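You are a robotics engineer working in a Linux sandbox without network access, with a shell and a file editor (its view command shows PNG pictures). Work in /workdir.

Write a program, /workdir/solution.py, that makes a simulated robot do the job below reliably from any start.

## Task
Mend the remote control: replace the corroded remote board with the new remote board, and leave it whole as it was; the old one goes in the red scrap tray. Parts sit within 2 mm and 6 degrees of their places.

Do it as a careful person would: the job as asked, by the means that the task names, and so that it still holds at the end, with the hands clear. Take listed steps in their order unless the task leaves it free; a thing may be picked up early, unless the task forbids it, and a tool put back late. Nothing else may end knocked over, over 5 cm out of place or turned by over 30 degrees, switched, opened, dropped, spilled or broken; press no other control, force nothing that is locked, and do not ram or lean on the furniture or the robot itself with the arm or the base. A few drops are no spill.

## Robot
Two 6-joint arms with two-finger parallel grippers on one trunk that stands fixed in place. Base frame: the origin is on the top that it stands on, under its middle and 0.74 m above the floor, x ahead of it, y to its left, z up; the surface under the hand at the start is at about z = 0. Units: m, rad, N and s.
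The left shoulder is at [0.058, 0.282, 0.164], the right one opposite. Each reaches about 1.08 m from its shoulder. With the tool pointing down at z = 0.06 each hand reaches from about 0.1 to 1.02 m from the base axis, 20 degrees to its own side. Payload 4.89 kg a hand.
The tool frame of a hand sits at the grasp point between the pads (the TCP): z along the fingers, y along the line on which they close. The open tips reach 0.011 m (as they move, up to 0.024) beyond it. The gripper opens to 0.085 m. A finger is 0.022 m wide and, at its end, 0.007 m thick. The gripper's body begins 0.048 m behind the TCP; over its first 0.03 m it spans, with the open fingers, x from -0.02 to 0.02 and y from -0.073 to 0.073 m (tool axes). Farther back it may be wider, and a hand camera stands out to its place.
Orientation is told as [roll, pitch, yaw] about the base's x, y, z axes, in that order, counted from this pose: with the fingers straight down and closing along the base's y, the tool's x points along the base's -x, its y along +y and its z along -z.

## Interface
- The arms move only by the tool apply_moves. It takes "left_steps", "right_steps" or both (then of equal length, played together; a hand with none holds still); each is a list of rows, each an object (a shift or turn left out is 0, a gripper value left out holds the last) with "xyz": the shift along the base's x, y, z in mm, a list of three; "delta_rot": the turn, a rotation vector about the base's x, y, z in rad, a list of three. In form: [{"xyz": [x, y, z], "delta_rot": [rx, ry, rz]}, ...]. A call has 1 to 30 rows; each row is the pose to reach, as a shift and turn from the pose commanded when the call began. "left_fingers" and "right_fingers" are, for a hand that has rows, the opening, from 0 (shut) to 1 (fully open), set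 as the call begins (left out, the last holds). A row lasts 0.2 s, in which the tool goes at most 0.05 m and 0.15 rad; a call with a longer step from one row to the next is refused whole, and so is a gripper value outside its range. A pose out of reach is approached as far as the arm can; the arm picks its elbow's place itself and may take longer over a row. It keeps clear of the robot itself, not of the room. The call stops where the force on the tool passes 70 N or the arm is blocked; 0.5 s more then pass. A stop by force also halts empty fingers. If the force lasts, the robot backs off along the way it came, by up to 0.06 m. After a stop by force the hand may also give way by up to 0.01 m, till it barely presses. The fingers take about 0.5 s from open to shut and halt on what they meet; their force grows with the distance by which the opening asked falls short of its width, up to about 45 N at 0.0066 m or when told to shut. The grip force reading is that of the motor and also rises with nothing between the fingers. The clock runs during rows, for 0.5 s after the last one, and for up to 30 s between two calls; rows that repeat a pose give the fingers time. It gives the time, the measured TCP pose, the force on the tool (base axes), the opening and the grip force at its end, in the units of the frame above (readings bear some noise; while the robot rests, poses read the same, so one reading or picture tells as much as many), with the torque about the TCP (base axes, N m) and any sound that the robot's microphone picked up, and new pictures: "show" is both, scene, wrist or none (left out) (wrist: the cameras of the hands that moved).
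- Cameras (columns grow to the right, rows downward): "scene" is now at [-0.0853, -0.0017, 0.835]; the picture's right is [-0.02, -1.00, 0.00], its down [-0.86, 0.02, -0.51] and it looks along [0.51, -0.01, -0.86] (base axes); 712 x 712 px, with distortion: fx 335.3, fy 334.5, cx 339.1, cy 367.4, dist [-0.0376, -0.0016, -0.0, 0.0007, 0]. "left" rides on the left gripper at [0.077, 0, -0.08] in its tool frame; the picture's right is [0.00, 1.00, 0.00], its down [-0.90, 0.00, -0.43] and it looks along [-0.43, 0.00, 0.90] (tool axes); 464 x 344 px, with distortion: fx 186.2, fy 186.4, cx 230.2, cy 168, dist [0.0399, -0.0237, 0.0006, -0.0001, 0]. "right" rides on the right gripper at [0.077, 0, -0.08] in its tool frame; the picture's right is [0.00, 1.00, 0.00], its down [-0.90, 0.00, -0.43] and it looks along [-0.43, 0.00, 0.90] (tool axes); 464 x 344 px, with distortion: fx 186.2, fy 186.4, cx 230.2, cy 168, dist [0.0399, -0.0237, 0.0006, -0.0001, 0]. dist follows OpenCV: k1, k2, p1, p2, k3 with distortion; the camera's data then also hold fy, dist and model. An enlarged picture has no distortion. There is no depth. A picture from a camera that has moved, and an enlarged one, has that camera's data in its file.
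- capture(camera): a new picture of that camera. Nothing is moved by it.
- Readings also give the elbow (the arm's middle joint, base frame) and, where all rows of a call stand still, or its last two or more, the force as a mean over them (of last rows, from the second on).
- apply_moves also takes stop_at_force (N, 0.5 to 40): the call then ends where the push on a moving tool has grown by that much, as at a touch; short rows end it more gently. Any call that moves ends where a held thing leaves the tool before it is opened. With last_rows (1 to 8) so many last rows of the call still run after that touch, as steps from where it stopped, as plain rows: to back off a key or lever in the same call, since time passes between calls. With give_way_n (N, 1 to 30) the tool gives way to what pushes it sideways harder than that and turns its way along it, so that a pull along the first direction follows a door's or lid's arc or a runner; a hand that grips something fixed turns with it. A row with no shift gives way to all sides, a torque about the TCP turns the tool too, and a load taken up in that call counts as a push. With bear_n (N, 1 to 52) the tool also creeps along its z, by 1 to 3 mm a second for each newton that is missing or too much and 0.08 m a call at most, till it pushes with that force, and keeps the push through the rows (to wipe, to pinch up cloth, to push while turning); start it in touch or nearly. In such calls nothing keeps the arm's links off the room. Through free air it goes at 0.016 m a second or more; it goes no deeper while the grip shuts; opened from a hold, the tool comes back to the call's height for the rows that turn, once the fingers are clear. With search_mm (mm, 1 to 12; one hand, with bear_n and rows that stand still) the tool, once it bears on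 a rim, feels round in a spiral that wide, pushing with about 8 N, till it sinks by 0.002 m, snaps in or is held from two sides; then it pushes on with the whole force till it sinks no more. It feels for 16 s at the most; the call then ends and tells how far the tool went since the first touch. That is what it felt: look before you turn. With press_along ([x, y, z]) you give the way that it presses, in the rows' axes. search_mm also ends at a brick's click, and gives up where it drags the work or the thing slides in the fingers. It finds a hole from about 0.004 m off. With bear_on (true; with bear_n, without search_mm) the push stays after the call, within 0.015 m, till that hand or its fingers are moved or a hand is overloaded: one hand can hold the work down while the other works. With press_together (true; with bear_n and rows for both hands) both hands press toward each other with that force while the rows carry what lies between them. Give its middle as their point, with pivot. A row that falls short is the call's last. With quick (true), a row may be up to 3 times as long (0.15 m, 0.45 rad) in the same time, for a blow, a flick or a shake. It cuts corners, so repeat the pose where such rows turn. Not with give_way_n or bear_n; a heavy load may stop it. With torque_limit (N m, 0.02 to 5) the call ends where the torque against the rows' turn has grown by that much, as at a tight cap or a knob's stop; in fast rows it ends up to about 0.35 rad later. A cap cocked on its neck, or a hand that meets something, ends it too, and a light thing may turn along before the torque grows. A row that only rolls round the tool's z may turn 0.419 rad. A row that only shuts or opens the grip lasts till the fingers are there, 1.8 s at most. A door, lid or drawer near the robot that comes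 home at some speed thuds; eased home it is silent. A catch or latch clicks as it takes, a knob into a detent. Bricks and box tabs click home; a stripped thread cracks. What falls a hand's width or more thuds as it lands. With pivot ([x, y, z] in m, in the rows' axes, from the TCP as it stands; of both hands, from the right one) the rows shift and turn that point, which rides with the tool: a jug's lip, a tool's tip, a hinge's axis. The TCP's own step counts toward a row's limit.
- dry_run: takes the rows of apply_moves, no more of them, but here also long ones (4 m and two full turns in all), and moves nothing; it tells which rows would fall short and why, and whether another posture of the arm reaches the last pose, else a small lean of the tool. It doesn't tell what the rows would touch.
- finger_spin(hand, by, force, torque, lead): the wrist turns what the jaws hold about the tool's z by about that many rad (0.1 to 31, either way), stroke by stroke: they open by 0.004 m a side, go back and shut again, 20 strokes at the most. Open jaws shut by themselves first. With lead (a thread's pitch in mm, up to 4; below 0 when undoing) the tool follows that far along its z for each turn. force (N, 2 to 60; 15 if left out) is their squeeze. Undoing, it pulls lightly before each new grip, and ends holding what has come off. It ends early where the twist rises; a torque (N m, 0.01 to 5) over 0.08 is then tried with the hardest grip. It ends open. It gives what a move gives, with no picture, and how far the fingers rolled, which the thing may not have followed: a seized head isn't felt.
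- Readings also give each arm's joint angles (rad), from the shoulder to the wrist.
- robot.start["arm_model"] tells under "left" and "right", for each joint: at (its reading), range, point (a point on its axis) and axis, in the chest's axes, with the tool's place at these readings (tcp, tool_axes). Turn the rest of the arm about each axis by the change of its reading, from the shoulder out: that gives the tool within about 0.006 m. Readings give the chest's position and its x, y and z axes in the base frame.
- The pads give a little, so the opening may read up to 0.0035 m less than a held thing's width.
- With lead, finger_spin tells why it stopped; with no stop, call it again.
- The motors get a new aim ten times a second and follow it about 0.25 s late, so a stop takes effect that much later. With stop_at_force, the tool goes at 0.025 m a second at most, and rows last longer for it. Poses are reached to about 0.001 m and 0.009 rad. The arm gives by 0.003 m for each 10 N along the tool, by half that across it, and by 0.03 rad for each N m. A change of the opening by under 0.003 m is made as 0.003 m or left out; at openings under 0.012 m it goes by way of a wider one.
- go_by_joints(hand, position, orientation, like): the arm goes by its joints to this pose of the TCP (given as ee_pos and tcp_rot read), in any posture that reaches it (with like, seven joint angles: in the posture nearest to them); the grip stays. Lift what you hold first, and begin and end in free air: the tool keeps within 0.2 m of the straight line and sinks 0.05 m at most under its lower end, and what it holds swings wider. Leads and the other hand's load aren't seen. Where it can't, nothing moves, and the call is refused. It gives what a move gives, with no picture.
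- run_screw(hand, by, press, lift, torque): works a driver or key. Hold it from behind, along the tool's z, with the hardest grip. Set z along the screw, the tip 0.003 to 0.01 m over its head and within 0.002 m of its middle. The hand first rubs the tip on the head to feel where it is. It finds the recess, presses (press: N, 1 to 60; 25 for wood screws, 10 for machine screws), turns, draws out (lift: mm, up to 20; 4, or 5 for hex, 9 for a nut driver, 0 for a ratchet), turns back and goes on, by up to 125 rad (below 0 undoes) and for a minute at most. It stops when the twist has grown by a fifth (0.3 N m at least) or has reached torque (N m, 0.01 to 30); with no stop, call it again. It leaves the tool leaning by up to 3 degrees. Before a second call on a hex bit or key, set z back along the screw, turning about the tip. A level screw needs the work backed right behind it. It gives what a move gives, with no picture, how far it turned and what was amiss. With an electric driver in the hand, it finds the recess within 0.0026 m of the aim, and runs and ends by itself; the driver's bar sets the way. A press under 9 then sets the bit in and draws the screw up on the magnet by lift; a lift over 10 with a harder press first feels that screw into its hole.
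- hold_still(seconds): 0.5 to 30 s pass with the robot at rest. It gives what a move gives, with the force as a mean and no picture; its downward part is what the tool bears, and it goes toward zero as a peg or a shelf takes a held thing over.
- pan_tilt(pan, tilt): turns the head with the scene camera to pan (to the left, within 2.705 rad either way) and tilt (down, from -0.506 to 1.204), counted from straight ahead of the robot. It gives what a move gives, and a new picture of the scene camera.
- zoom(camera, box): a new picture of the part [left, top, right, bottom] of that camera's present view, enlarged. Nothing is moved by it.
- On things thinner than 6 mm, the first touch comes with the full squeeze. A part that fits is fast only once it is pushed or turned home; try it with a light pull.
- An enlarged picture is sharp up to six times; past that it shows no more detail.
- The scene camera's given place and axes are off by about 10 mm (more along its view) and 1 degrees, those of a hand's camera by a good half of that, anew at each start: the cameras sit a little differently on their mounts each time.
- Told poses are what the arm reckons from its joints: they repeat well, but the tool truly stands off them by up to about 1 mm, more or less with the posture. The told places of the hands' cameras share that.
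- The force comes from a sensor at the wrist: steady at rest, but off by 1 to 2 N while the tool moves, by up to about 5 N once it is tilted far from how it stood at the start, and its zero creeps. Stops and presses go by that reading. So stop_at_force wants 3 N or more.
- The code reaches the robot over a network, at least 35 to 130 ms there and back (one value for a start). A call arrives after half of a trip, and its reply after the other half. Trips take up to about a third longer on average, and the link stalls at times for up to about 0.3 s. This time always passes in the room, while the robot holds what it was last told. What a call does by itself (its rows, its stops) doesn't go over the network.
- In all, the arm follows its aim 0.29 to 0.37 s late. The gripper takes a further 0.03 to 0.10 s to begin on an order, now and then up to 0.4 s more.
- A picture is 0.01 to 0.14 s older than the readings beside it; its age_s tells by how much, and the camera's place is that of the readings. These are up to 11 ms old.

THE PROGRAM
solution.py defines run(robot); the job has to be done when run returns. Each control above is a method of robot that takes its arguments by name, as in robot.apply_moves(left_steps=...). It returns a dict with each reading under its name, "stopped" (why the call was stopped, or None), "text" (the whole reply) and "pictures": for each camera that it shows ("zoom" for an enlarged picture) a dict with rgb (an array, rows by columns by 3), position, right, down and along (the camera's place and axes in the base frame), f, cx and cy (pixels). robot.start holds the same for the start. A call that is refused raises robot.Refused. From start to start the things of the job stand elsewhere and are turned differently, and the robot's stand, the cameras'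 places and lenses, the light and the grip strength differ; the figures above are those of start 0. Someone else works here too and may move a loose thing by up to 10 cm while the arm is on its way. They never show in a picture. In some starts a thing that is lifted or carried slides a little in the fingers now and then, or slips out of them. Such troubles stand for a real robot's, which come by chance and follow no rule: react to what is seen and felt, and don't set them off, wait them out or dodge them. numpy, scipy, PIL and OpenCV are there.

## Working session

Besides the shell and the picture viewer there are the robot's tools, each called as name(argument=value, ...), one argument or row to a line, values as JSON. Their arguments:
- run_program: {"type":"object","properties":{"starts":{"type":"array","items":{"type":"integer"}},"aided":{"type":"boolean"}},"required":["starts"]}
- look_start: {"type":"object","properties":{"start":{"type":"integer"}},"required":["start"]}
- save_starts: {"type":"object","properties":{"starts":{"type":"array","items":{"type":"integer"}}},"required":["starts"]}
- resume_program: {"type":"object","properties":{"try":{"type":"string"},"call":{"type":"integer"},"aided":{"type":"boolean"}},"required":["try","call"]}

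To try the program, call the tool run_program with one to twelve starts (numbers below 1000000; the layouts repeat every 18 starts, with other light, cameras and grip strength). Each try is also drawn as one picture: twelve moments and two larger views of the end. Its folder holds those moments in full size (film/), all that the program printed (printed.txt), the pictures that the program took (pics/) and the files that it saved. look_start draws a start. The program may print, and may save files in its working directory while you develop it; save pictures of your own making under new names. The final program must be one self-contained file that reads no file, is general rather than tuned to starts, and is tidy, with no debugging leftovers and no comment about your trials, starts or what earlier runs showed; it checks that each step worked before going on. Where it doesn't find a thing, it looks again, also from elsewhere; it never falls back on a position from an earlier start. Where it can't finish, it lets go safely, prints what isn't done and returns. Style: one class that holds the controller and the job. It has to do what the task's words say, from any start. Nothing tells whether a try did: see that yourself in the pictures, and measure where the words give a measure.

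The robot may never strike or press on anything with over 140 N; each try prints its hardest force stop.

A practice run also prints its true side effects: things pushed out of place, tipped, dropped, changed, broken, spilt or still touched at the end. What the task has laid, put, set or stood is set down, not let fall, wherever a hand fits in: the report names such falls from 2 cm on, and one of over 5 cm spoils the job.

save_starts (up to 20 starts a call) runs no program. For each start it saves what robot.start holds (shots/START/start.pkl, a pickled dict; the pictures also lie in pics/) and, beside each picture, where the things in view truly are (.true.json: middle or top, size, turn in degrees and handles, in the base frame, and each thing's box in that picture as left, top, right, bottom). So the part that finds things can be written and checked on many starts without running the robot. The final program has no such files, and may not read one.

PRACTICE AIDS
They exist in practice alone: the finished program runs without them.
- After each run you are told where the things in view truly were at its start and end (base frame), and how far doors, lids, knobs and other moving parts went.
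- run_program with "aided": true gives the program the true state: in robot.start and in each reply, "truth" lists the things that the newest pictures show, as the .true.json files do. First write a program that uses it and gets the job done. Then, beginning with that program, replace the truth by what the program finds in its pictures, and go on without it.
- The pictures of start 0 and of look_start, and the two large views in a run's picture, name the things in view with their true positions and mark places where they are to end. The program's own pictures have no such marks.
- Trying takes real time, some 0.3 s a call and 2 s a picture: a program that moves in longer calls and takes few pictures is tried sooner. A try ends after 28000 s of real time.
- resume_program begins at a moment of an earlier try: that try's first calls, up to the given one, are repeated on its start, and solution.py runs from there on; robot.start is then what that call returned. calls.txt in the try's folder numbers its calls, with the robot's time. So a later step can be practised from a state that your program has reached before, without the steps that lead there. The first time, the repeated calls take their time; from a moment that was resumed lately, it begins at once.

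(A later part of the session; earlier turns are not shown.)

run_program(
  starts=[28,29,30,33,35,37],
  aided=true,
)

```text
start 28: the program ran to its end; ended at 612 s after 330 calls; force stops 0; side effects: none; picture: runs/051_start28/film.png
truly, at the start (base frame, m): remote body middle [0.328, 0.01, 0.02], turned -87.0 degrees; new remote board middle [0.427, -0.192, 0.016], turned -91.0 degrees; rubber keypad middle [0.327, 0.03, 0.032], turned -87.0 degrees; face plate middle [0.327, 0.03, 0.026], turned -87.0 degrees; red scrap tray top [0.367, 0.228, 0.011], turned 89.0 degrees; remote control leaflet middle [0.616, -0.061, 0.133], turned -90.0 degrees; scrap tray middle [0.367, 0.228, 0.016], turned -91.0 degrees; job board middle [0.354, 0.019, 0.008], turned -91.0 degrees
truly, at the end (base frame, m): remote body middle [0.328, 0.011, 0.02], turned -87.0 degrees; new remote board middle [0.427, -0.192, 0.016], turned -91.0 degrees; rubber keypad middle [0.353, -0.191, 0.02], turned -90.0 degrees; face plate middle [0.278, -0.191, 0.013], turned -91.0 degrees; corroded remote board middle [0.379, 0.03, 0.008], turned -84.0 degrees; red scrap tray top [0.367, 0.228, 0.011], turned 89.0 degrees; job board middle [0.354, 0.019, 0.008], turned -91.0 degrees; scrap tray middle [0.367, 0.228, 0.016], turned -91.0 degrees; remote control leaflet middle [0.616, -0.061, 0.133], turned -90.0 degrees
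drop old board by body #156 [be pushed clear first.] [be pushed clear first.] [be pushed clear first.] [be pushed clear first.] [be pushed clear first.] [be pushed clear first.] [be pushed clear first.] [be pushed clear first.] [be pushed clear first.] [be pushed clear first.] [be pushed clear first.] [be pushed clear first.] [be pushed clear first.] [be pushed clear first.] [Stopped could not take]

start 29: the program ran to its end; ended at 560 s after 325 calls; force stops 0; side effects: none; picture: runs/051_start29/film.png
truly, at the start (base frame, m): remote body middle [0.296, -0.051, 0.02], turned -83.0 degrees; new remote board middle [0.422, -0.211, 0.016], turned -90.0 degrees; rubber keypad middle [0.294, -0.031, 0.032], turned -83.0 degrees; face plate middle [0.294, -0.031, 0.026], turned -83.0 degrees; red scrap tray top [0.356, 0.208, 0.011], turned 90.0 degrees; remote control leaflet middle [0.61, -0.07, 0.133], turned -88.0 degrees; scrap tray middle [0.356, 0.208, 0.016], turned -90.0 degrees; job board middle [0.347, -0.002, 0.008], turned -90.0 degrees
truly, at the end (base frame, m): remote body middle [0.297, -0.05, 0.02], turned -83.0 degrees; new remote board middle [0.422, -0.211, 0.016], turned -90.0 degrees; rubber keypad middle [0.347, -0.22, 0.02], turned -90.0 degrees; face plate middle [0.273, -0.227, 0.013], turned -90.0 degrees; corroded remote board middle [0.345, -0.017, 0.008], turned -80.0 degrees; red scrap tray top [0.356, 0.208, 0.011], turned 90.0 degrees; job board middle [0.347, -0.002, 0.008], turned -90.0 degrees; scrap tray middle [0.356, 0.208, 0.016], turned -90.0 degrees; remote control leaflet middle [0.61, -0.07, 0.133], turned -88.0 degrees
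drop old board by body #147 [be pushed clear first.] [be pushed clear first.] [be pushed clear first.] [be pushed clear first.] [be pushed clear first.] [be pushed clear first.] [be pushed clear first.] [be pushed clear first.] [be pushed clear first.] [be pushed clear first.] [be pushed clear first.] [be pushed clear first.] [be pushed clear first.] [be pushed clear first.] [Stopped could not take]

start 30: the program ran to its end; ended at 568 s after 330 calls; force stops 0; side effects: rc body is still touched; picture: runs/051_start30/film.png
truly, at the start (base frame, m): remote body middle [0.335, -0.053, 0.02], turned -66.0 degrees; new remote board middle [0.442, -0.197, 0.016], turned -85.0 degrees; rubber keypad middle [0.326, -0.035, 0.032], turned -66.0 degrees; face plate middle [0.326, -0.035, 0.026], turned -66.0 degrees; red scrap tray top [0.344, 0.216, 0.011], turned 95.0 degrees; remote control leaflet middle [0.62, 0.07, 0.133], turned -91.0 degrees; scrap tray middle [0.344, 0.216, 0.016], turned -85.0 degrees; job board middle [0.35, 0.006, 0.008], turned -85.0 degrees
truly, at the end (base frame, m): remote body middle [0.333, -0.052, 0.02], turned -65.0 degrees; new remote board middle [0.442, -0.197, 0.016], turned -85.0 degrees; rubber keypad middle [0.287, -0.205, 0.02], turned -80.0 degrees; face plate middle [0.411, -0.01, 0.013], turned -85.0 degrees; corroded remote board middle [0.302, -0.1, 0.008], turned -69.0 degrees; red scrap tray top [0.344, 0.216, 0.011], turned 95.0 degrees; job board middle [0.35, 0.006, 0.008], turned -85.0 degrees; scrap tray middle [0.344, 0.216, 0.016], turned -85.0 degrees; remote control leaflet middle [0.62, 0.07, 0.133], turned -91.0 degrees
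drop old board by rest 2 #156 ok 13
drop old board by rest 1 #173 [be pushed clear first.] [be pushed clear first.] [be pushed clear first.] [be pushed clear first.] [be pushed clear first.] [as the tool got.] [as the tool got.] [as the tool got.] [as the tool got.] [as the tool got.] [as the tool got.] [as the tool got.] [as the tool got.] [as the tool got.] [Stopped could not take]

start 33: the program ran to its end; ended at 603 s after 363 calls; force stops 0; side effects: none; picture: runs/051_start33/film.png
truly, at the start (base frame, m): remote body middle [0.324, 0.004, 0.02], turned -123.0 degrees; new remote board middle [0.405, -0.195, 0.016], turned -95.0 degrees; rubber keypad middle [0.334, 0.02, 0.032], turned -123.0 degrees; face plate middle [0.334, 0.02, 0.026], turned -123.0 degrees; red scrap tray top [0.376, 0.229, 0.011], turned 85.0 degrees; remote control leaflet middle [0.617, 0.009, 0.133], turned -93.0 degrees; scrap tray middle [0.376, 0.229, 0.016], turned -95.0 degrees; job board middle [0.348, 0.02, 0.008], turned -95.0 degrees
truly, at the end (base frame, m): remote body middle [0.324, 0.02, 0.02], turned -122.0 degrees; new remote board middle [0.406, -0.177, 0.016], turned -95.0 degrees; rubber keypad middle [0.332, -0.171, 0.02], turned -95.0 degrees; face plate middle [0.257, -0.166, 0.013], turned -95.0 degrees; corroded remote board middle [0.371, -0.195, 0.013], turned -95.0 degrees; red scrap tray top [0.376, 0.245, 0.011], turned 85.0 degrees; job board middle [0.348, 0.039, 0.008], turned -95.0 degrees; remote control leaflet middle [0.617, 0.009, 0.133], turned -93.0 degrees
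drop old board by body #159 [be pushed clear first.] [be pushed clear first.] ok 41
drop old board by rest 0 #204 [be pushed clear first.] [be pushed clear first.] [be pushed clear first.] [be pushed clear first.] [be pushed clear first.] [be pushed clear first.] [be pushed clear first.] [be pushed clear first.] [be pushed clear first.] [be pushed clear first.] [be pushed clear first.] [be pushed clear first.] [be pushed clear first.] [be pushed clear first.] [Stopped could not take]

start 35: the program ran to its end; ended at 455 s after 269 calls; force stops 0; side effects: none; picture: runs/051_start35/film.png
truly, at the start (base frame, m): remote body middle [0.329, -0.027, 0.02], turned -79.0 degrees; new remote board middle [0.437, -0.195, 0.016], turned -88.0 degrees; rubber keypad middle [0.325, -0.008, 0.032], turned -79.0 degrees; face plate middle [0.325, -0.008, 0.026], turned -79.0 degrees; red scrap tray top [0.356, 0.222, 0.011], turned 92.0 degrees; remote control leaflet middle [0.603, 0.001, 0.133], turned -89.0 degrees; scrap tray middle [0.356, 0.222, 0.016], turned -88.0 degrees; job board middle [0.354, 0.012, 0.008], turned -88.0 degrees
truly, at the end (base frame, m): remote body middle [0.327, -0.028, 0.02], turned -79.0 degrees; new remote board middle [0.437, -0.195, 0.016], turned -88.0 degrees; rubber keypad middle [0.323, -0.008, 0.032], turned -79.0 degrees; face plate middle [0.356, 0.14, 0.013], turned 179.0 degrees; corroded remote board middle [0.323, -0.008, 0.026], turned -79.0 degrees; red scrap tray top [0.356, 0.222, 0.011], turned 92.0 degrees; scrap tray middle [0.356, 0.222, 0.016], turned -88.0 degrees; job board middle [0.354, 0.012, 0.008], turned -88.0 degrees; remote control leaflet middle [0.603, 0.001, 0.133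], turned -89.0 degrees
drop face plate by scrap tray #99 [be pushed clear first.] [be pushed clear first.] [be pushed clear first.] [be pushed clear first.] [be pushed clear first.] [be pushed clear first.] [be pushed clear first.] [be pushed clear first.] [be pushed clear first.] [be pushed clear first.] [be pushed clear first.] [be pushed clear first.] [be pushed clear first.] [be pushed clear first.] [Stopped could not take]

start 37: the program ran to its end; ended at 1055 s after 591 calls; force stops 0; side effects: rc worn is still touched; picture: runs/051_start37/film.png
truly, at the start (base frame, m): remote body middle [0.338, 0.059, 0.02], turned -130.0 degrees; new remote board middle [0.386, -0.205, 0.016], turned -98.0 degrees; rubber keypad middle [0.351, 0.074, 0.032], turned -130.0 degrees; face plate middle [0.351, 0.074, 0.026], turned -130.0 degrees; red scrap tray top [0.381, 0.22, 0.011], turned 82.0 degrees; remote control leaflet middle [0.625, 0.015, 0.133], turned -90.0 degrees; scrap tray middle [0.381, 0.22, 0.016], turned -98.0 degrees; job board middle [0.341, 0.014, 0.008], turned -98.0 degrees
truly, at the end (base frame, m): remote body middle [0.335, 0.063, 0.02], turned -129.0 degrees; new remote board middle [0.388, -0.204, 0.016], turned -99.0 degrees; rubber keypad middle [0.304, -0.195, 0.02], turned -97.0 degrees; face plate middle [0.237, -0.182, 0.013], turned -98.0 degrees; corroded remote board middle [0.388, 0.03, 0.047], turned -126.0 degrees; red scrap tray top [0.381, 0.223, 0.011], turned 82.0 degrees; job board middle [0.341, 0.017, 0.008], turned -98.0 degrees; scrap tray middle [0.381, 0.223, 0.016], turned -98.0 degrees; remote control leaflet middle [0.625, 0.015, 0.133], turned -90.0 degrees
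drop old board by rest 0 #144 [be pushed clear first.] [be pushed clear first.] ok 39
drop old board by rest 2 #186 ok 14
drop old board by rest 1 #203 [be pushed clear first.] [be pushed clear first.] [be pushed clear first.] [be pushed clear first.] [be pushed clear first.] [be pushed clear first.] [be pushed clear first.] [be pushed clear first.] [be pushed clear first.] [be pushed clear first.] ok 141
drop old board by body #348 [be pushed clear first.] [be pushed clear first.] [as the tool got.] [be pushed clear first.] [be pushed clear first.] [as the tool got.] [as the tool got.] [be pushed clear first.] [be pushed clear first.] [as the tool got.] [as the tool got.] [be pushed clear first.] ok 144
drop old board by body #495 [on the old board.] [on the old board.] [on the old board.] [be pushed clear first.] [be pushed clear first.] [be pushed clear first.] ok 96
```

```bash
cd /workdir; ls; ls dev; wc -l dev/main.py; sed -n 1,420p dev/main.py
```

```text
dev
pics
runs
shots
solution.py
start0
base.py
dbg.py
drops.py
droptest.py
e1.py
e2.py
e3.py
e4.py
e5.py
e6.py
e7.py
ev.py
f.sh
g1.py
g2.py
g3.py
g4.py
g5.py
g6.py
g7.py
geo.pkl
geo.py
geo2.pkl
geo2.py
geo3.py
io_.py
lg.sh
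main.py
main_v1.py
main_v2.py
mk.py
mkdrop.sh
pl.py
rect.py
rel.py
replay.py
sheet.py
slides.py
st.py
stress.py
t1.py
t2.py
t3.py
t4.py
t5.py
t_scene.py
vis.py
1109 dev/main.py
"""Mend the remote control: change its corroded board for the new one.

One hand holds the remote by its battery end while the other pulls the face plate off. That other
hand then moves the keypad aside, puts the old board in the scrap tray, fits the new board, the
keypad and the face plate, and presses the plate till it snaps. Things are found by fitting models
of their edges to the pictures; the working hand's camera is calibrated first.

Poses are 4 x 4 matrices in the base frame. A thing's origin is the middle of its underside, its x
runs along its length and its z points up. The remote's origin lies midway between its two pins,
and its x points to the battery end.
"""
from collections import namedtuple
from types import SimpleNamespace

import cv2
import numpy as np
from numpy.linalg import inv, norm
from scipy.optimize import least_squares
from scipy.spatial.transform import Rotation

MM = 0.001
FULL_OPENING = 0.0853
FINGERS_DOWN = np.diag([-1.0, 1.0, -1.0, 1.0])
WORK_ZONE = (0.08, 0.62, -0.45, 0.48)
JOB_BOARD_THICKNESS = 7 * MM
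CARRY_HEIGHT = 41 * MM
LOOK_HEIGHT = 52 * MM

SIZE = {name: np.array(size) * MM for name, size in {
    "job board": (600, 240, 0), "scrap tray": (170, 85, 18), "rest": (100, 20, 8),
    "remote": (185, 50, 30), "body": (185, 50, 27), "face plate": (143, 50, 11.9),
    "keypad": (130, 38, 2), "old board": (130, 38, 1.6), "new board": (130, 38, 1.6)}.items()}
BODY_MIDDLE = 20 * MM
BATTERY_END = 92 * MM
TRAY_FLOOR = 4 * MM
# Height of each part's underside over the body's, when the part is in its place.
SEAT = {"face plate": 13 * MM, "keypad": 20 * MM, "old board": 18.4 * MM, "new board": 18.4 * MM}
# How a part is gripped: the width between the faces that are held, the height of the fingertips over
# its underside and the most that will do, the opening asked for, and the place along it. The soft
# keypad is held by its sheet or, where the fingertips cannot get under that, by its outer keys.
Grip = namedtuple("Grip", "width tips highest squeeze along")
GRIP = {name: Grip(*np.array(values) * MM) for name, values in {
    "face plate": (50, 3.5, 7, 40, 0), "keypad": (38, -3, -2, 19, 7.25),
    "old board": (38, -4, 1.5, 34, 0), "new board": (38, -4, 1.5, 34, 0)}.items()}
BY_KEYS = Grip(*np.array((31.4, 2.5, 7, 16, 7.25)) * MM)
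KEY_PITCH, KEYS_HEIGHT = 14.5 * MM, 10 * MM
FINGER_ROOM = 8 * MM

# Weights of red, green and blue whose sum rises from the inside of an edge to its outside.
CUES = {"pale": (-1, 0, 0), "black": (-0.9, 0, 1.3), "hole": (0.6, 0.4, 0),
        "old board": (-0.15, -1, 0.45), "new board": (0, -1, 0.75),
        "pad on green": (-0.8, 1, 0), "pad on brown": (1, 0, -0.8), "red": (-1, 1, 0),
        "green": (1, -1, 0), "blue": (1, 0, -1), "yellow": (-0.5, -0.5, 1)}
# How far a fit may stray from its guess: along and about the thing's x, y and z.
STANDING = np.array([0.02, 0.02, 0.0002, 0.0005, 0.0005, 0.1])
LOOSE = np.array([0.02, 0.02, 0.01, 0.03, 0.03, 0.1])
LEANING = np.array([0.02, 0.02, 0.01, 0.3, 0.15, 0.1])
SAME_HEADING = np.array([0.005, 0.005, 0.0002, 0.0005, 0.0005, 0.002])


class RemoteMender:
    """The controller and the job. InterruptedError ends one attempt, RuntimeError the job."""

    def __init__(self, robot):
        self.robot = robot
        self.reply = robot.start
        self.aims = {hand: self.tool(hand) for hand in ("left", "right")}
        self.sounds = []
        self.shapes = self.build_shapes()
        self.places = {}
        self.floor = JOB_BOARD_THICKNESS
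        self.hand, self.helper = "left", "right"
        self.mount, self.calibrated = np.eye(4), False
        self.held, self.grip, self.in_hand = None, None, None
        self.misses = 0

    # ------------------------------------------------------------------ the job

    def mend(self):
        steps = [
            ("find the remote and the new board", self.survey),
            ("calibrate the hand's camera", self.calibrate),
            ("find the scrap tray and the rests", self.map_surroundings),
            ("take the face plate off", lambda: self.set_aside("face plate")),
            ("take the keypad out", self.take_keypad_out),
            ("put the old board in the scrap tray", self.scrap_old_board),
            ("fit the new board", lambda: self.fit_part("new board")),
            ("fit the keypad", lambda: self.fit_part("keypad")),
            ("snap the face plate on", self.close_up)]
        for index, (what, step) in enumerate(steps):
            try:
                self.persist(what, step)
            except (RuntimeError, self.robot.Refused) as error:
                print(f"Stopped: {error}.")
                print("Not done:", "; ".join(what for what, _ in steps[index:]))
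                break
        else:
            print("The remote is mended, and the old board is in the scrap tray.")
        self.withdraw()

    def persist(self, what, step):
        for attempt in range(14):
            try:
                if self.held and attempt % 5 == 4:
                    self.put_down()
                return step()
            except InterruptedError as upset:
                print(f"Trying again to {what}: {upset}.")
        raise RuntimeError(f"could not {what}")

    def survey(self):
        """Find the work, and give it to the hand on the face plate's side."""
        self.park(self.helper)
        self.search_from_above("remote")
        if self.places["remote"][1, 0] > 0:
            self.hand, self.helper = "right", "left"
        self.search_from_above("new board")
        self.park(self.helper)

    def map_surroundings(self):
        view = self.search_from_above("job board")
        found = self.find(self.shapes["rest"], self.places["job board"], view,
                          SIZE["job board"][:2] / 2, [0], STANDING, 1.5 * MM, 8)
        rests = [self.places["new board"]]
        for place, quality in found:
            if quality > 0.7 and all(norm((place - other)[:2, 3]) > 0.06 for other in rests):
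                rests.append(place)
        for index, place in enumerate(rests):
            self.places[f"rest {index}"] = self.on_floor(place)
            if index:
                self.locate(f"rest {index}")
        self.search_from_above("scrap tray")

    def set_aside(self, name):
        if "remote" in self.places:
            self.pull_face_plate()
        self.take(name)
        self.set_down(self.free_spot(name))
        self.locate(name)
        if self.distance_to("body", self.footprint(name)).min() < 0:
            raise InterruptedError(f"the {name} still lies on the remote")

    def pull_face_plate(self):
        """The plate is snapped to a loose body, so the other hand holds the battery end down."""
        self.grasp("remote")
        remote = self.places["body"] = self.places["remote"]
        grip = self.aims[self.hand]
        lean = remote @ self.pose((BATTERY_END, 0, 14 * MM), (0, 0.4, 0))
        hold = self.tool_at(lean @ self.pose(turn=(0, 0, np.pi)), SIZE["body"][1])
        above = hold @ self.pose((0, 0, -0.09))
        try:
            self.move(self.helper, above, **self.fingers(self.helper, 0.066))
            self.move(self.helper, hold @ self.pose((0, 0, -0.025)))
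            self.approach(self.helper, hold)
            if abs(self.set_fingers(self.helper, 0) - SIZE["body"][1]) > 4 * MM:
                raise InterruptedError("the battery end is not between the fingers")
            self.sounds.clear()
            for lift in np.arange(6, 25, 6) * MM:
                self.command(self.hand, self.raised(grip, lift), 0.008)
                if "pop" in self.sounds or self.lift_since(grip) > 15 * MM:
                    del self.places["remote"]
                    for name in ("face plate", "keypad", "old board"):
                        self.places[name] = self.raised(remote, SEAT[name])
                    self.rise()
                    break
        finally:
            if "remote" in self.places:
                self.command(self.hand, grip, 0.01)
                self.let_go()
            self.set_fingers(self.helper, 0.066)
            self.command(self.helper, above, 0.1)
            self.park(self.helper)
        if "remote" in self.places:
            raise InterruptedError("the face plate did not come off")
        self.centre_camera()

    def take_keypad_out(self):
        """Its keys are a poor hold, so it is first laid across the board, where its sheet stands free."""
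        if self.held is None:
            self.grasp("keypad")
            if self.grip.width == BY_KEYS.width and self.over_body():
                self.check_load()
                turned = self.places["body"] @ self.pose((0, 0, SEAT["keypad"]), (0, 0, self.side() * np.pi / 2))
                across = turned @ self.pose((12 * MM, 0, 0))
                self.move(self.hand, self.tool_for(self.raised(across, 9 * MM)), 0.09)
                self.lower(across)
        self.set_aside("keypad")

    def scrap_old_board(self):
        if self.held is None and self.in_tray():
            return
        self.take("old board")
        self.sight("scrap tray", 0)
        self.set_down(self.first_in_reach(
            [self.places["scrap tray"] @ self.pose((x * MM, 0, TRAY_FLOOR)) for x in (0, 6, -6, 12, -12)]))
        if not self.in_tray():
            raise InterruptedError("the old board does not lie inside the tray")

    def in_tray(self):
        self.locate("scrap tray")
        self.locate("old board")
        outline = self.footprint("old board")
        return (self.distance_to("scrap tray", outline).max() < -2 * MM
                and outline[:, 2].max() < self.floor + TRAY_FLOOR + 5 * MM)

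    def fit_part(self, name):
        self.lay_in(name, 3 * MM if name == "keypad" else 1.3 * MM)
        view = self.locate(name)
        if not self.refine("body", view, STANDING):
            self.locate("body")
        seat = self.raised(self.places["body"], SEAT[name])
        part = self.places[name] if name == "keypad" else self.facing(self.places[name], seat)
        error = self.apply(part, self.corners(name)) - self.apply(seat, self.corners(name))
        if norm(error[:, :2], axis=1).max() > 1.6 * MM or error[:, 2].max() > 2.2 * MM:
            raise InterruptedError(f"the {name} does not sit in its place")

    def lay_in(self, name, slack):
        """Lower a part on to its seat in the body; it may come to rest so much above it."""
        if self.held is None:
            self.locate("body")
        self.take(name)
        self.sight("body", 23 * MM)
        # The face plate goes down a little clear of the battery cover, and the keys guide it home.
        seat = self.places["body"] @ self.pose((-MM if name == "face plate" else 0, 0, SEAT[name]))
        self.carry(self.raised(seat, 17 * MM))
        seen = self.look().shows_hold
        if not seen or abs(self.in_hand[0, 3]) > 25 * MM or norm(self.in_hand[2, :2]) > 0.15:
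            self.set_down(self.free_spot(name))
            raise InterruptedError(f"the {name} needed a better grip")
        if name == "keypad":
            # The fingertips under the squashed sheet come down on the board first.
            seat = self.raised(seat, max(0, -self.tips_on(self.in_hand)[2]))
        for gap in (8.5 * MM, 4.5 * MM):
            self.approach(self.hand, self.tool_for(self.raised(seat, gap)))
        self.feel(self.tool_for(self.raised(seat, -2.5 * MM)))
        if self.held_pose()[2, 3] - seat[2, 3] > slack:
            raise InterruptedError(f"the {name} stopped short of its seat")
        self.let_go()

    def sight(self, name, past):
        """Measure a thing afresh with the load over it, so far past it that its end shows."""
        for _ in range(2):
            self.carry(self.places[name] @ self.pose((past, 0, CARRY_HEIGHT)))
            if self.refine(name, self.look(), SAME_HEADING):
                return
            self.locate(name)

    def close_up(self):
        """Lay the face plate on, then press on its margins till it snaps and lies at its old height."""
        if "remote" not in self.places:
            self.lay_in("face plate", 3.2 * MM)
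            self.places["remote"] = self.places["body"]
        home = self.floor + SEAT["face plate"] + SIZE["face plate"][2]
        for force in (32, 45):
            self.locate("remote")
            self.touch_face_plate(self.places["remote"])
            self.stay(self.hand, 15, bear_n=force)
            self.move(self.hand, self.raised(self.tool(self.hand), 9 * MM), 0.03)
            if self.touch_face_plate(self.places["remote"]) < home + 0.8 * MM:
                return
        self.grasp("remote")
        self.places["body"] = self.places.pop("remote")
        raise InterruptedError("the face plate did not snap home")

    def withdraw(self):
        """Set down whatever is still held, and take both hands clear."""
        try:
            if self.held:
                self.put_down()
            self.park(self.hand)
            self.park(self.helper)
        except (InterruptedError, self.robot.Refused) as error:
            print(f"The hands could not be withdrawn: {error}.")

    # ------------------------------------------------------------------ handling parts

    def take(self, name):
        """End with the part in the hand at carrying height, and with its pose in the hand known."""
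        if self.held is None:
            self.grasp(name)
        self.rise()
        self.check_load()

    def over_body(self):
        return self.distance_to("body", self.held_pose()[None, :3, 3])[0] < 0

    def check_load(self):
        """Look at what has been lifted: the body must not hang from it."""
        view, name = self.look(), self.held
        if self.over_body():
            hanging, standing = (self.fit(self.shapes["body"], place, view, STANDING)[1] for place in (
                self.held_pose() @ self.pose((0, 0, -SEAT[name])), self.places["body"]))
            if hanging > max(0.8, standing + 0.1):
                self.put_down()
                raise InterruptedError(f"the body came up with the {name}")

    def grasp(self, name):
        """Take a part by its sides; of the remote, that part is the face plate."""
        part = "face plate" if name == "remote" else name
        self.locate(name)
        grip = self.choose_grip(name)
        seated = name == "remote" or self.distance_to("body", self.footprint(name)).max() < 0
        self.misses += 1
        if grip is None or (self.misses % 4 == 0 and not seated):
            self.push_clear(name)
            raise InterruptedError(f"the {name} had to be pushed clear first")
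        self.grip = grip
        over = self.tool_at(self.lying(name) @ self.pose((grip.along, 0, SIZE[part][2] + 6 * MM)), grip.width)
        self.travel(self.raised(over, 11 * MM), opening=grip.width + FINGER_ROOM)
        self.approach(self.hand, over)
        if not self.refine(name, self.look(), LOOSE):
            raise InterruptedError(f"the {name} is no longer where it was")
        place, tips = self.lying(name), self.tip_height(name, grip)
        goal = self.tool_at(place @ self.pose((grip.along, 0, tips)), grip.width)
        if grip.tips < 0 and tips > -2 * MM:
            self.approach(self.hand, self.raised(goal, 2 * MM))
            self.feel(self.raised(goal, -3 * MM))
        else:
            self.approach(self.hand, goal)
        self.in_hand = inv(self.tool(self.hand)) @ place
        if part == "keypad" and self.set_fingers(self.hand, 0.77 * grip.width) < 0.9 * grip.width:
            # Squashed hard, its holes would clamp the pins, so it is eased off them first.
            self.command(self.hand, self.raised(goal, 9 * MM), 0.02)
        widest = 0.8 * grip.width if part == "keypad" else grip.width + 2.5 * MM
        if self.set_fingers(self.hand, grip.squeeze) > widest or not self.gripping():
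            self.let_go()
            raise InterruptedError(f"the fingers did not close on the {part}")
        self.held, self.misses = part, 0

    def lying(self, name):
        """The pose of the part to be gripped. Seen about flat on a known surface, it lies exactly so."""
        if name == "remote":
            return self.raised(self.level(self.places[name]), SEAT["face plate"])
        if self.places[name][2, 2] < np.cos(0.05):
            return self.places[name]
        place = self.level(self.places[name])
        for level in (self.floor + SEAT[name], self.floor, self.relief(self.footprint(name), name).max()):
            if -2.2 * MM < place[2, 3] - level < 1.2 * MM:
                return self.raised(place, level - place[2, 3])
        return place

    def tip_height(self, name, grip):
        """How high over a part's underside the fingertips have to stay, for what lies under them."""
        if name == "remote":
            return grip.tips
        points = self.apply(self.lying(name), [
            (grip.along + x * MM, side * (grip.width / 2 + y * MM), 0)
            for x in (-12, -6, 0, 6, 12) for y in (-2, 1, 4, 8, 12) for side in (-1, 1)])
        return max(grip.tips, (self.relief(points, name) - points[:, 2]).max() + 0.3 * MM)

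    def choose_grip(self, name):
        """A grip for which the fingers have room, if there is one. After two misses, the next best."""
        for way in [GRIP.get(name, GRIP["face plate"])] + [BY_KEYS] * (name == "keypad"):
            grips = [way._replace(along=way.along + keys * KEY_PITCH) for keys in (0, -1, 1, -2, 2, -3)]
            grips = [grip for grip in grips if self.tip_height(name, grip) < grip.highest]
            if grips:
                return grips[self.misses // 2 % len(grips)]
        return None

    def push_clear(self, name):
        """Push a part off what it leans on, or out to where the fingers have room beside it."""
        _, start, opening, shift, end = min(self.pushes(name), key=lambda push: push[0])
        tool = self.tool_at(self.facing(start, self.heading()), opening)
        self.travel(self.raised(tool, 16 * MM), opening)
        self.approach(self.hand, self.raised(tool, 4 * MM))
        # The fingertips go right down on a floor, but stay just over anything that stands on it.
        self.feel(self.raised(tool, 0.6 * MM if start[2, 3] > self.floor + 5 * MM else -3 * MM))
        self.places[name] = end
        self.command(self.hand, self.pose(shift + 4 * MM * start[:3, 0]) @ self.aims[self.hand], 0.02, stop_at_force=4)
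        self.command(self.hand, self.pose(-3 * MM * start[:3, 0]) @ self.aims[self.hand], 0.02)
        self.rise()

    def pushes(self, name):
        """Ways to push a part: the cost, where the fingers start, their opening and shift, and its end pose.

        A push that goes aslant against an end swings that end aside.
        """
        place = self.lying(name)
        length, width, height = SIZE[name]
        outline, fingers = self.grid(length, width), self.grid(0.04, width + 0.03)
        underside = self.apply(place, outline)[:, 2]
        for quarter, aslant in ((0, 0), (0, 0.6), (0, -0.6), (2, 0), (2, 0.6), (2, -0.6), (1, 0), (3, 0)):
            deep, opening = (width, 0.05) if quarter % 2 else (length, 0.0 if aslant else 0.014)
            edge = place @ self.pose(turn=(0, 0, quarter * np.pi / 2)) @ self.pose((-deep / 2, 0, height))
            start = self.level(edge) @ self.pose((-15 * MM, 0, 0))
            tips = self.apply(start, self.grid(0.024, opening + 0.018))
            start[2, 3] = self.relief(tips, name).max()
            cost = 3.0 * (start[2, 3] > edge[2, 3] - MM) - 60 * (edge - place)[2, 3]
            for far in np.arange(0.01, 0.111, 0.01):
                shift = start[:3, :3] @ (far * np.cos(aslant), far * np.sin(aslant), 0)
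                swing = far * np.sin(aslant)
                end = self.pose(shift - swing / 2 * start[:3, 1]) @ self.level(place) @ self.pose(turn=(0, 0, -swing / length))
                under = self.relief(self.apply(end, outline), name)
                cost += np.mean(self.relief(tips + shift, name) > start[2, 3] + MM) + np.mean(under > underside + 3 * MM)
                heights = np.r_[under, self.relief(self.apply(end, fingers), name)]
                uneven = np.mean(np.abs(heights - max(self.floor, np.median(under))) > MM)
                if far > 0.025:
                    yield cost + 3 * uneven + far, start, opening, shift, end

    def set_down(self, place):
        self.carry(self.raised(place, 24 * MM))
        self.lower(place)

    def lower(self, place):
        self.look()
        self.approach(self.hand, self.tool_for(self.raised(place, 6 * MM)))
        self.feel(self.tool_for(self.raised(place, -3 * MM)))
        self.let_go()

    def put_down(self):
        """Lower the load on to whatever lies under it, and leave it there."""
        self.feel(self.raised(self.tool(self.hand), -0.08), speed=0.012)
        self.let_go()

    def let_go(self):
        if self.held:
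            self.places[self.held], self.held = self.held_pose(), None
        self.set_fingers(self.hand, self.grip.width + FINGER_ROOM)
        self.rise()
```

```bash
cd /workdir; sed -n 420,800p dev/main.py
```

```text
    def gripping(self):
        if self.reply[f"{self.hand}_grip_force"] < 3:
            self.stay(self.hand)
        return self.reply[f"{self.hand}_grip_force"] >= 3

    def tips_on(self, hold):
        """Where the fingertips are, in the frame of a part that is held so."""
        return self.apply(inv(hold), (0, 0, self.tip_reach(self.opening(self.hand))))

    def check_grip(self):
        if not self.gripping():
            name, self.held = self.held, None
            self.places[name] = self.on_floor(self.held_pose())
            raise InterruptedError(f"the {name} slipped out of the fingers")

    def free_spot(self, name):
        """A place for the held part. The best rest is spared for the keypad, which needs one most."""
        spared = None if name == "keypad" else self.ranked_spots("keypad", None)[0][1]
        return self.first_in_reach([place for place, _ in self.ranked_spots(name, spared)[:40]])

    def ranked_spots(self, name, spared):
        """Places for a part, each with its rest if it has one; roomy ones near the remote come first."""
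        board, body = self.places["job board"], self.places["body"]
        height = 0 if name == "face plate" else SIZE["rest"][2]
        spots = [(self.places[key] @ self.pose((x * MM, 0, height)), key) for key in self.places
                 if self.kind(key) == "rest" and key != spared for x in (0, -8, 8, -14, 14, -20)]
        spots += [(board @ self.pose((x, y, 0)), None)
                  for x in np.arange(-0.22, 0.221, 0.02) for y in np.arange(-0.09, 0.091, 0.015)]
        outline = self.grid(*SIZE[name][:2])
        needed = np.vstack([outline, self.grid(0.06, SIZE[name][1] + 0.03)])

        def cost(spot):
            place, rest = spot
            room = min(self.distance_to(other, self.apply(place, needed)).min() - 12 * MM * (other == spared)
                       for other in set(self.places) - {"job board", name, rest})
            margin = -self.distance_to("job board", self.apply(place, outline)).max()
            tight = max(0, 12 * MM - room) + max(0, 6 * MM - margin)
            shift = norm((place - self.places[rest])[:2, 3]) if rest else 0.14
            return 100 * tight + 5 * shift + norm((place - body)[:2, 3])

        return sorted(spots, key=cost)

    def first_in_reach(self, places):
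        """The first of some places to which the arm can bring the held part."""
        for place in places:
            shift, turn = self.way(self.aims[self.hand], self.tool_for(self.raised(place, -3 * MM)))
            rows = [{"xyz": (shift / MM).tolist(), "delta_rot": turn.tolist()}]
            if "fall short" not in self.robot.dry_run(**{f"{self.hand}_steps": rows})["text"]:
                return place
        return places[0]

    def touch_face_plate(self, remote, doubt=9 * MM):
        """Rest the fingertips on the plate's margins, and tell their height."""
        opening = SIZE["keypad"][1]
        top = self.tool_at(self.raised(remote, SEAT["face plate"] + SIZE["face plate"][2]), opening)
        self.travel(self.raised(top, doubt + 7 * MM), opening=opening)
        self.approach(self.hand, self.raised(top, doubt))
        if not self.feel(self.raised(top, -doubt - 6 * MM)):
            raise InterruptedError("the fingers did not meet the face plate")
        return self.tool(self.hand)[2, 3] - self.tip_reach(self.opening(self.hand))

    # ------------------------------------------------------------------ moving

    def side(self):
        return 1 if self.hand == "left" else -1

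    def tool(self, hand):
        turn = Rotation.from_euler("xyz", self.reply[f"{hand}_tcp_rot"]).as_rotvec()
        return self.pose(self.reply[f"{hand}_ee_pos"], turn) @ FINGERS_DOWN

    def opening(self, hand):
        return self.reply[f"{hand}_gripper_width"]

    def held_pose(self):
        return self.tool(self.hand) @ self.in_hand

    def lift_since(self, start):
        return self.tool(self.hand)[2, 3] - start[2, 3]

    @staticmethod
    def tip_reach(opening):
        """How far the fingertips stand out past the TCP; they swing on links as they close."""
        return np.sqrt(0.057 ** 2 - (opening / 2 - 0.006) ** 2) - 0.033

    def tool_at(self, place, opening):
        """The tool pose that has the fingertips at a place, closing along its y."""
        return place @ self.pose((0, 0, self.tip_reach(opening))) @ FINGERS_DOWN

    def tool_for(self, place):
        """The tool pose that brings the held part to a place."""
        return place @ inv(self.in_hand)

    def command(self, hand, goal, speed, settle=1, **options):
        """Send a hand straight to a pose; tells why it stopped, if it did.

        Rows count from the pose last commanded, which no reading tells, so it is kept track of here.
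        """
        start = self.aims[hand]
        shift, turn = self.way(start, goal)
        count = int(max(norm(shift), 0.3 * norm(turn)) / (0.2 * speed)) + 1
        done = np.r_[np.arange(count + 1) / count, np.ones(settle)]
        for first in range(0, len(done) - 1, 30):
            options[f"{hand}_steps"] = [
                {"xyz": (shift * part / MM).tolist(), "delta_rot": (turn * part).tolist()}
                for part in done[first + 1:first + 31] - done[first]]
            self.reply = self.robot.apply_moves(**options)
            self.sounds += [word.strip(",.;") for line in self.reply["text"].splitlines()
                            if line.startswith("heard") for word in line.split()[1:]]
            if self.reply["stopped"]:
                break
        stop, tool = self.reply["stopped"] or "", self.tool(hand)
        error = self.vector(inv(goal) @ tool)
        if "row's line" in stop and norm(shift) > MM:
            part = (tool - start)[:3, 3] @ shift / (shift @ shift)
            self.aims[hand] = self.pose(start[:3, 3] + part * shift, part * turn)
            self.aims[hand][:3, :3] = self.aims[hand][:3, :3] @ start[:3, :3]
        elif stop or norm(error[:3]) > 1.5 * MM:
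            self.aims[hand] = tool
        else:
            self.aims[hand] = self.nudged(goal, error * (0.3 if norm(shift) > 0.02 else 0))
        return stop

    def met_on_way(self, hand, goal, speed, **options):
        """Move, watching over the load; tells whether the hand was stopped by something in its way."""
        for _ in range(4):
            stop = self.command(hand, goal, speed, **options)
            if self.held and hand == self.hand:
                self.check_grip()
            if "left the tool" not in stop:
                break
        return bool(stop)

    def move(self, hand, goal, speed=0.18, **options):
        if self.met_on_way(hand, goal, speed, **options):
            raise InterruptedError(self.reply["stopped"])

    def stay(self, hand, rows=1, **options):
        self.command(hand, self.aims[hand], 1, rows - 1, **options)

    @staticmethod
    def fingers(hand, opening):
        return {f"{hand}_fingers": min(opening / FULL_OPENING, 1)}

    def set_fingers(self, hand, opening):
        for _ in range(3):
            self.stay(hand, 4, **self.fingers(hand, opening))
            if not self.reply["stopped"]:
                break
        return self.opening(hand)

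    def feel(self, goal, speed=0.004):
        """Creep toward a pose; tells whether something was touched on the way."""
        return self.met_on_way(self.hand, goal, speed, stop_at_force=4)

    def approach(self, hand, goal):
        """Go slowly to a pose close to things, then ease out what the joints' dead band leaves."""
        unloaded = np.array(self.reply[f"{hand}_force"])
        self.move(hand, goal, 0.015, stop_at_force=7)
        for _ in range(4):
            if norm(self.reply[f"{hand}_force"] - unloaded) > 4:
                raise InterruptedError("the hand met something on its way")
            error = (self.tool(hand) - goal)[:3, 3]
            if np.abs(error).max() < 0.45 * MM:
                return
            self.aims[hand] = self.pose(0.5 * error * min(1, 3 * MM / norm(error))) @ self.aims[hand]
            self.move(hand, goal)
        if norm(error) > 3 * MM:
            raise InterruptedError("the hand cannot reach there")

    def lowest_point(self, tool):
        points = [self.apply(tool, (0, 0, self.tip_reach(0)))]
        if self.held:
            points += list(self.apply(tool @ self.in_hand, self.corners(self.held)))
        return min(point[2] for point in points)

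    def clear(self, tool):
        """The tool pose, raised if need be till the fingers and their load pass over everything."""
        height = self.floor + (CARRY_HEIGHT if self.held else LOOK_HEIGHT) - 3 * MM
        return self.raised(tool, max(0, height - self.lowest_point(tool)))

    def rise(self):
        for _ in range(3):
            aim = self.aims[self.hand]
            if self.clear(aim)[2, 3] - self.tool(self.hand)[2, 3] < 2 * MM:
                break
            self.met_on_way(self.hand, self.clear(aim), 0.04)

    def travel(self, goal, opening=FULL_OPENING):
        """Go to a pose over the top of everything; with a load slowly, the more so if it hangs low."""
        self.rise()
        above = self.clear(goal)
        if self.held:
            self.move(self.hand, above, 0.04 if self.tips_on(self.in_hand)[2] > self.grip.tips + 3 * MM else 0.1)
        else:
            self.move(self.hand, above, **self.fingers(self.hand, opening))
        if above[2, 3] > goal[2, 3] + MM:
            self.move(self.hand, goal, 0.025, stop_at_force=7)

    def carry(self, place):
        self.travel(self.tool_for(place))

    def park(self, hand):
        """Take a hand up and out to its own side, clear of the work and of the head's view."""
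        goal = self.pose((0.5, 0.42 if hand == "left" else -0.45, 0.34)) @ FINGERS_DOWN
        aim = self.aims[hand]
        if aim[2, 3] < 0.32:
            self.move(hand, self.raised(aim, min(0.34 - aim[2, 3], 0.15)))
        self.move(hand, goal)

    # ------------------------------------------------------------------ looking

    def calibrate(self):
        """Work out how the camera sits on the hand from views of the new board, then feel the height."""
        self.mount, self.calibrated = np.eye(4), False
        self.locate("new board")
        board, sights = self.level(self.places["new board"]), []
        for x, y, z, turn in ((30, 0, 45, 0), (20, 45, 65, 0.5), (-5, 35, 45, 1.5), (30, -50, 50, 0)):
            place = board @ self.pose(np.array([x, y * self.side(), z]) * MM, (0, 0, turn * self.side()))
            self.travel(self.tool_at(place, FULL_OPENING))
            view = self.look()
            if not self.track("new board", view):
                raise InterruptedError("the new board is no longer where it was")
            sights.append((view, self.match(self.shapes["new board"], self.places["new board"], view, 2)))

        def mount(x):
            along_tool = inv(view.told)[:3, :3] @ view.tool[:3, :3]
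            return self.pose(along_tool @ (x[0], x[1], 0), x[2:5])

        def misfit(x):
            return np.concatenate([
                self.misfit(found, self.nudged(board, x[5:]), seen, seen.told @ mount(x))
                for seen, found in sights])

        best = least_squares(misfit, np.zeros(11), loss="soft_l1", f_scale=0.3, x_scale=0.001)
        if np.percentile(np.abs(best.fun), 80) > 0.6:
            raise InterruptedError("the views of the new board disagree")
        self.mount, self.calibrated = mount(best.x), True
        self.places["new board"] = self.nudged(board, best.x[5:])
        self.measure_height()

    def measure_height(self):
        self.locate("remote", LOOSE)
        seen = self.places["remote"][2, 3]
        top = self.touch_face_plate(self.level(self.places["remote"]), doubt=26 * MM)
        self.rise()
        self.floor = top - SEAT["face plate"] - SIZE["face plate"][2]
        view = self.look()
        view.pose = self.raised(view.pose, self.floor - seen)
        self.mount = inv(view.told) @ view.pose
        for name in ("remote", "new board"):
            self.places[name] = self.raised(self.places[name], self.floor - seen)
        if not self.refine("remote", view, LOOSE):
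            raise InterruptedError("the remote is no longer where it was")

    def centre_camera(self):
        """The held face plate lies midway between the fingers, which tells the camera's sideways error."""
        view = self.look()
        if view.shows_hold:
            error = view.tool[:3, 1] * self.in_hand[1, 3]
            self.mount = inv(view.told) @ self.pose(-error) @ view.pose
            self.in_hand[1, 3] = 0

    def look(self):
        """A picture from the working hand; a held part's pose in the hand is measured anew in it."""
        self.stay(self.hand, show="wrist")
        view = self.view_of(self.reply["pictures"][self.hand], self.mount)
        view.tool, opening = self.tool(self.hand), self.opening(self.hand)
        half, tip = opening / 2, self.tip_reach(opening)
        for side in (np.array([1, 1, 1]), np.array([1, -1, 1])):
            view.boxes += [(view.tool, side * low, side * high) for low, high in (
                ((-0.012, half - 0.001, tip - 0.04), (0.012, half + 0.009, tip + 0.001)),
                ((-0.014, half, tip - 0.06), (0.014, half + 0.027, tip - 0.024)),
                ((-0.02, 0.7 * half, -0.075), (0.02, 0.073, tip - 0.04)))]
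        view.boxes.append((view.tool, (-0.038, -0.04, -0.075), (0.02, 0.04, -0.048)))
        if self.held:
            view.shows_hold = self.measure_hold(view)
            corner = SIZE[self.held] * (0.5, 0.5, 1) + (MM, MM, 0)
            view.boxes.append((self.held_pose(), corner * (-1, -1, 0), corner))
        return view

    def measure_hold(self, view):
        """Measure the held part's pose in the hand; tells whether its edges stood out well enough."""
        self.check_grip()
        shape, guess = self.shapes[self.held], self.held_pose()
        shapes, found = [shape], []
        if self.held == "keypad":
            # It is squashed evenly, and the fingers have either its sheet or its outer keys.
            shapes = [SimpleNamespace(**{**vars(shape), "points": shape.points * (1, squash, 1)})
                      for squash in self.opening(self.hand) / np.array([GRIP["keypad"].width, BY_KEYS.width])]
        for shape in shapes:
            hits = self.find(shape, guess, view, (0.025, 0.002), [0], LOOSE)
            found += hits + self.find_leaning(shape, hits, view, (0.025, 0.002), [0])
        for place, quality in sorted(found, key=lambda hit: 10 * norm((hit[0] - guess)[:3, 3]) - hit[1]):
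            hold = inv(view.tool) @ place
            _, aside, up = self.tips_on(hold)
            between_fingers = abs(aside) < 4 * MM and up < max(shape.points[..., 2].max(), 4 * MM)
            if quality > 0.55 and between_fingers and abs(hold[1, 2]) < 0.2:
                self.in_hand = hold
                return True
        return False

    def locate(self, name, freedom=None):
        """Find a thing with the hand's camera; if it has gone, search for it first. Gives the view."""
        for attempt in range(5):
            place = self.raised(self.on_floor(self.places[name]), 0.02 * (attempt + (not self.calibrated)))
            if self.held:
                beside = (SIZE[self.kind(name)][1] / 2 + 0.042) * (-1) ** attempt
                self.carry(place @ self.pose((0, beside, CARRY_HEIGHT)))
            else:
                self.travel(self.tool_at(place @ self.pose((0.02, 0, LOOK_HEIGHT)), FULL_OPENING))
            view = self.look()
            if self.track(name, view, freedom):
                return view
            if not self.search(name, view, self.places[name]) and attempt >= bool(self.held):
                self.search_from_above(name)
        raise RuntimeError(f"cannot find the {name}")

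    def heading(self):
        return self.pose(turn=(0, 0, -self.side() * 1.2))

    def search_from_above(self, name):
        """Search the whole work zone, with the better camera first. Gives the view."""
        sources = [self.head_overviews, self.hand_overviews]
        for overviews in sources[::-1] if self.calibrated else sources:
            for view in overviews():
                if self.search(name, view):
                    return view
        raise RuntimeError(f"cannot find the {name}")

    def hand_overviews(self):
        for y in (0.0, 0.2, -0.2):
            self.travel(self.pose((0.3, y, 0.32)) @ FINGERS_DOWN)
            yield self.look()

    def head_overviews(self):
        """Enlarged pictures of the work zone, with the head turned a little further for each."""
        x0, x1, y0, y1 = WORK_ZONE
        self.park(self.hand)
        for pan in (0.0, 0.25, -0.25):
            self.reply = self.robot.pan_tilt(pan=pan, tilt=1.1)
            whole = self.view_of(self.reply["pictures"]["scene"])
            pixels = self.project(whole, np.array([(x, y, 0) for x in (x0, x1) for y in (y0, y1)]))
            box = np.clip(np.r_[pixels.min(0), pixels.max(0)], 0, min(whole.image.shape[:2]))
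            yield self.view_of(self.robot.zoom(camera="scene", box=box.astype(int).tolist())["pictures"]["zoom"])

    def heights(self, name):
        """The heights at which a thing may lie."""
        levels = (0, SIZE["rest"][2], SEAT["new board"], SIZE["body"][2]) if name in GRIP else (0,)
        return [self.floor + level for level in levels]

    def search(self, name, view, near=None):
        """Look for a thing in any position, around a place or in the whole work zone."""
        x0, x1, y0, y1 = WORK_ZONE
        middle, span = ((x0 + x1) / 2, (y0 + y1) / 2), ((x1 - x0) / 2, (y1 - y0) / 2)
        if near is not None:
            middle, span = near[:2, 3], (0.13, 0.13)
        kind = self.kind(name)
        cell = 5 * MM if kind == "job board" else 2 * MM
        half = np.pi if kind == "remote" else np.pi / 2
        turns = np.arange(-half, half, 4 * cell / SIZE[kind][0]) + self.yaw(self.places.get(name, np.eye(4)))
        heights = self.heights(name) if near is not None else [np.mean(self.heights(name))]
        found = [hit for z in heights
                 for hit in self.find(self.shapes[kind], self.pose((*middle, z)), view, span, turns, LOOSE, cell, 6)]
        return self.accept(name, found + self.find_fallen(name, found, view), 0.55)

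    def track(self, name, view, freedom=None):
        """Find a thing within a few centimetres of where it is thought to be."""
        if freedom is None:
            freedom = LOOSE if name in GRIP else STANDING
        guess, found = self.level(self.places[name]), []
        own = [] if freedom is STANDING else [guess[2, 3]]
        for z in own + self.heights(name):
            guess[2, 3] = z
            found += self.find(self.shapes[self.kind(name)], guess, view, (0.03, 0.03),
                               np.arange(-3, 4) * 0.025, freedom)
            if max(quality for _, quality in found) > 0.8:
                break
        return self.accept(name, found + self.find_fallen(name, found, view), 0.6)

    def find_fallen(self, name, found, view):
```

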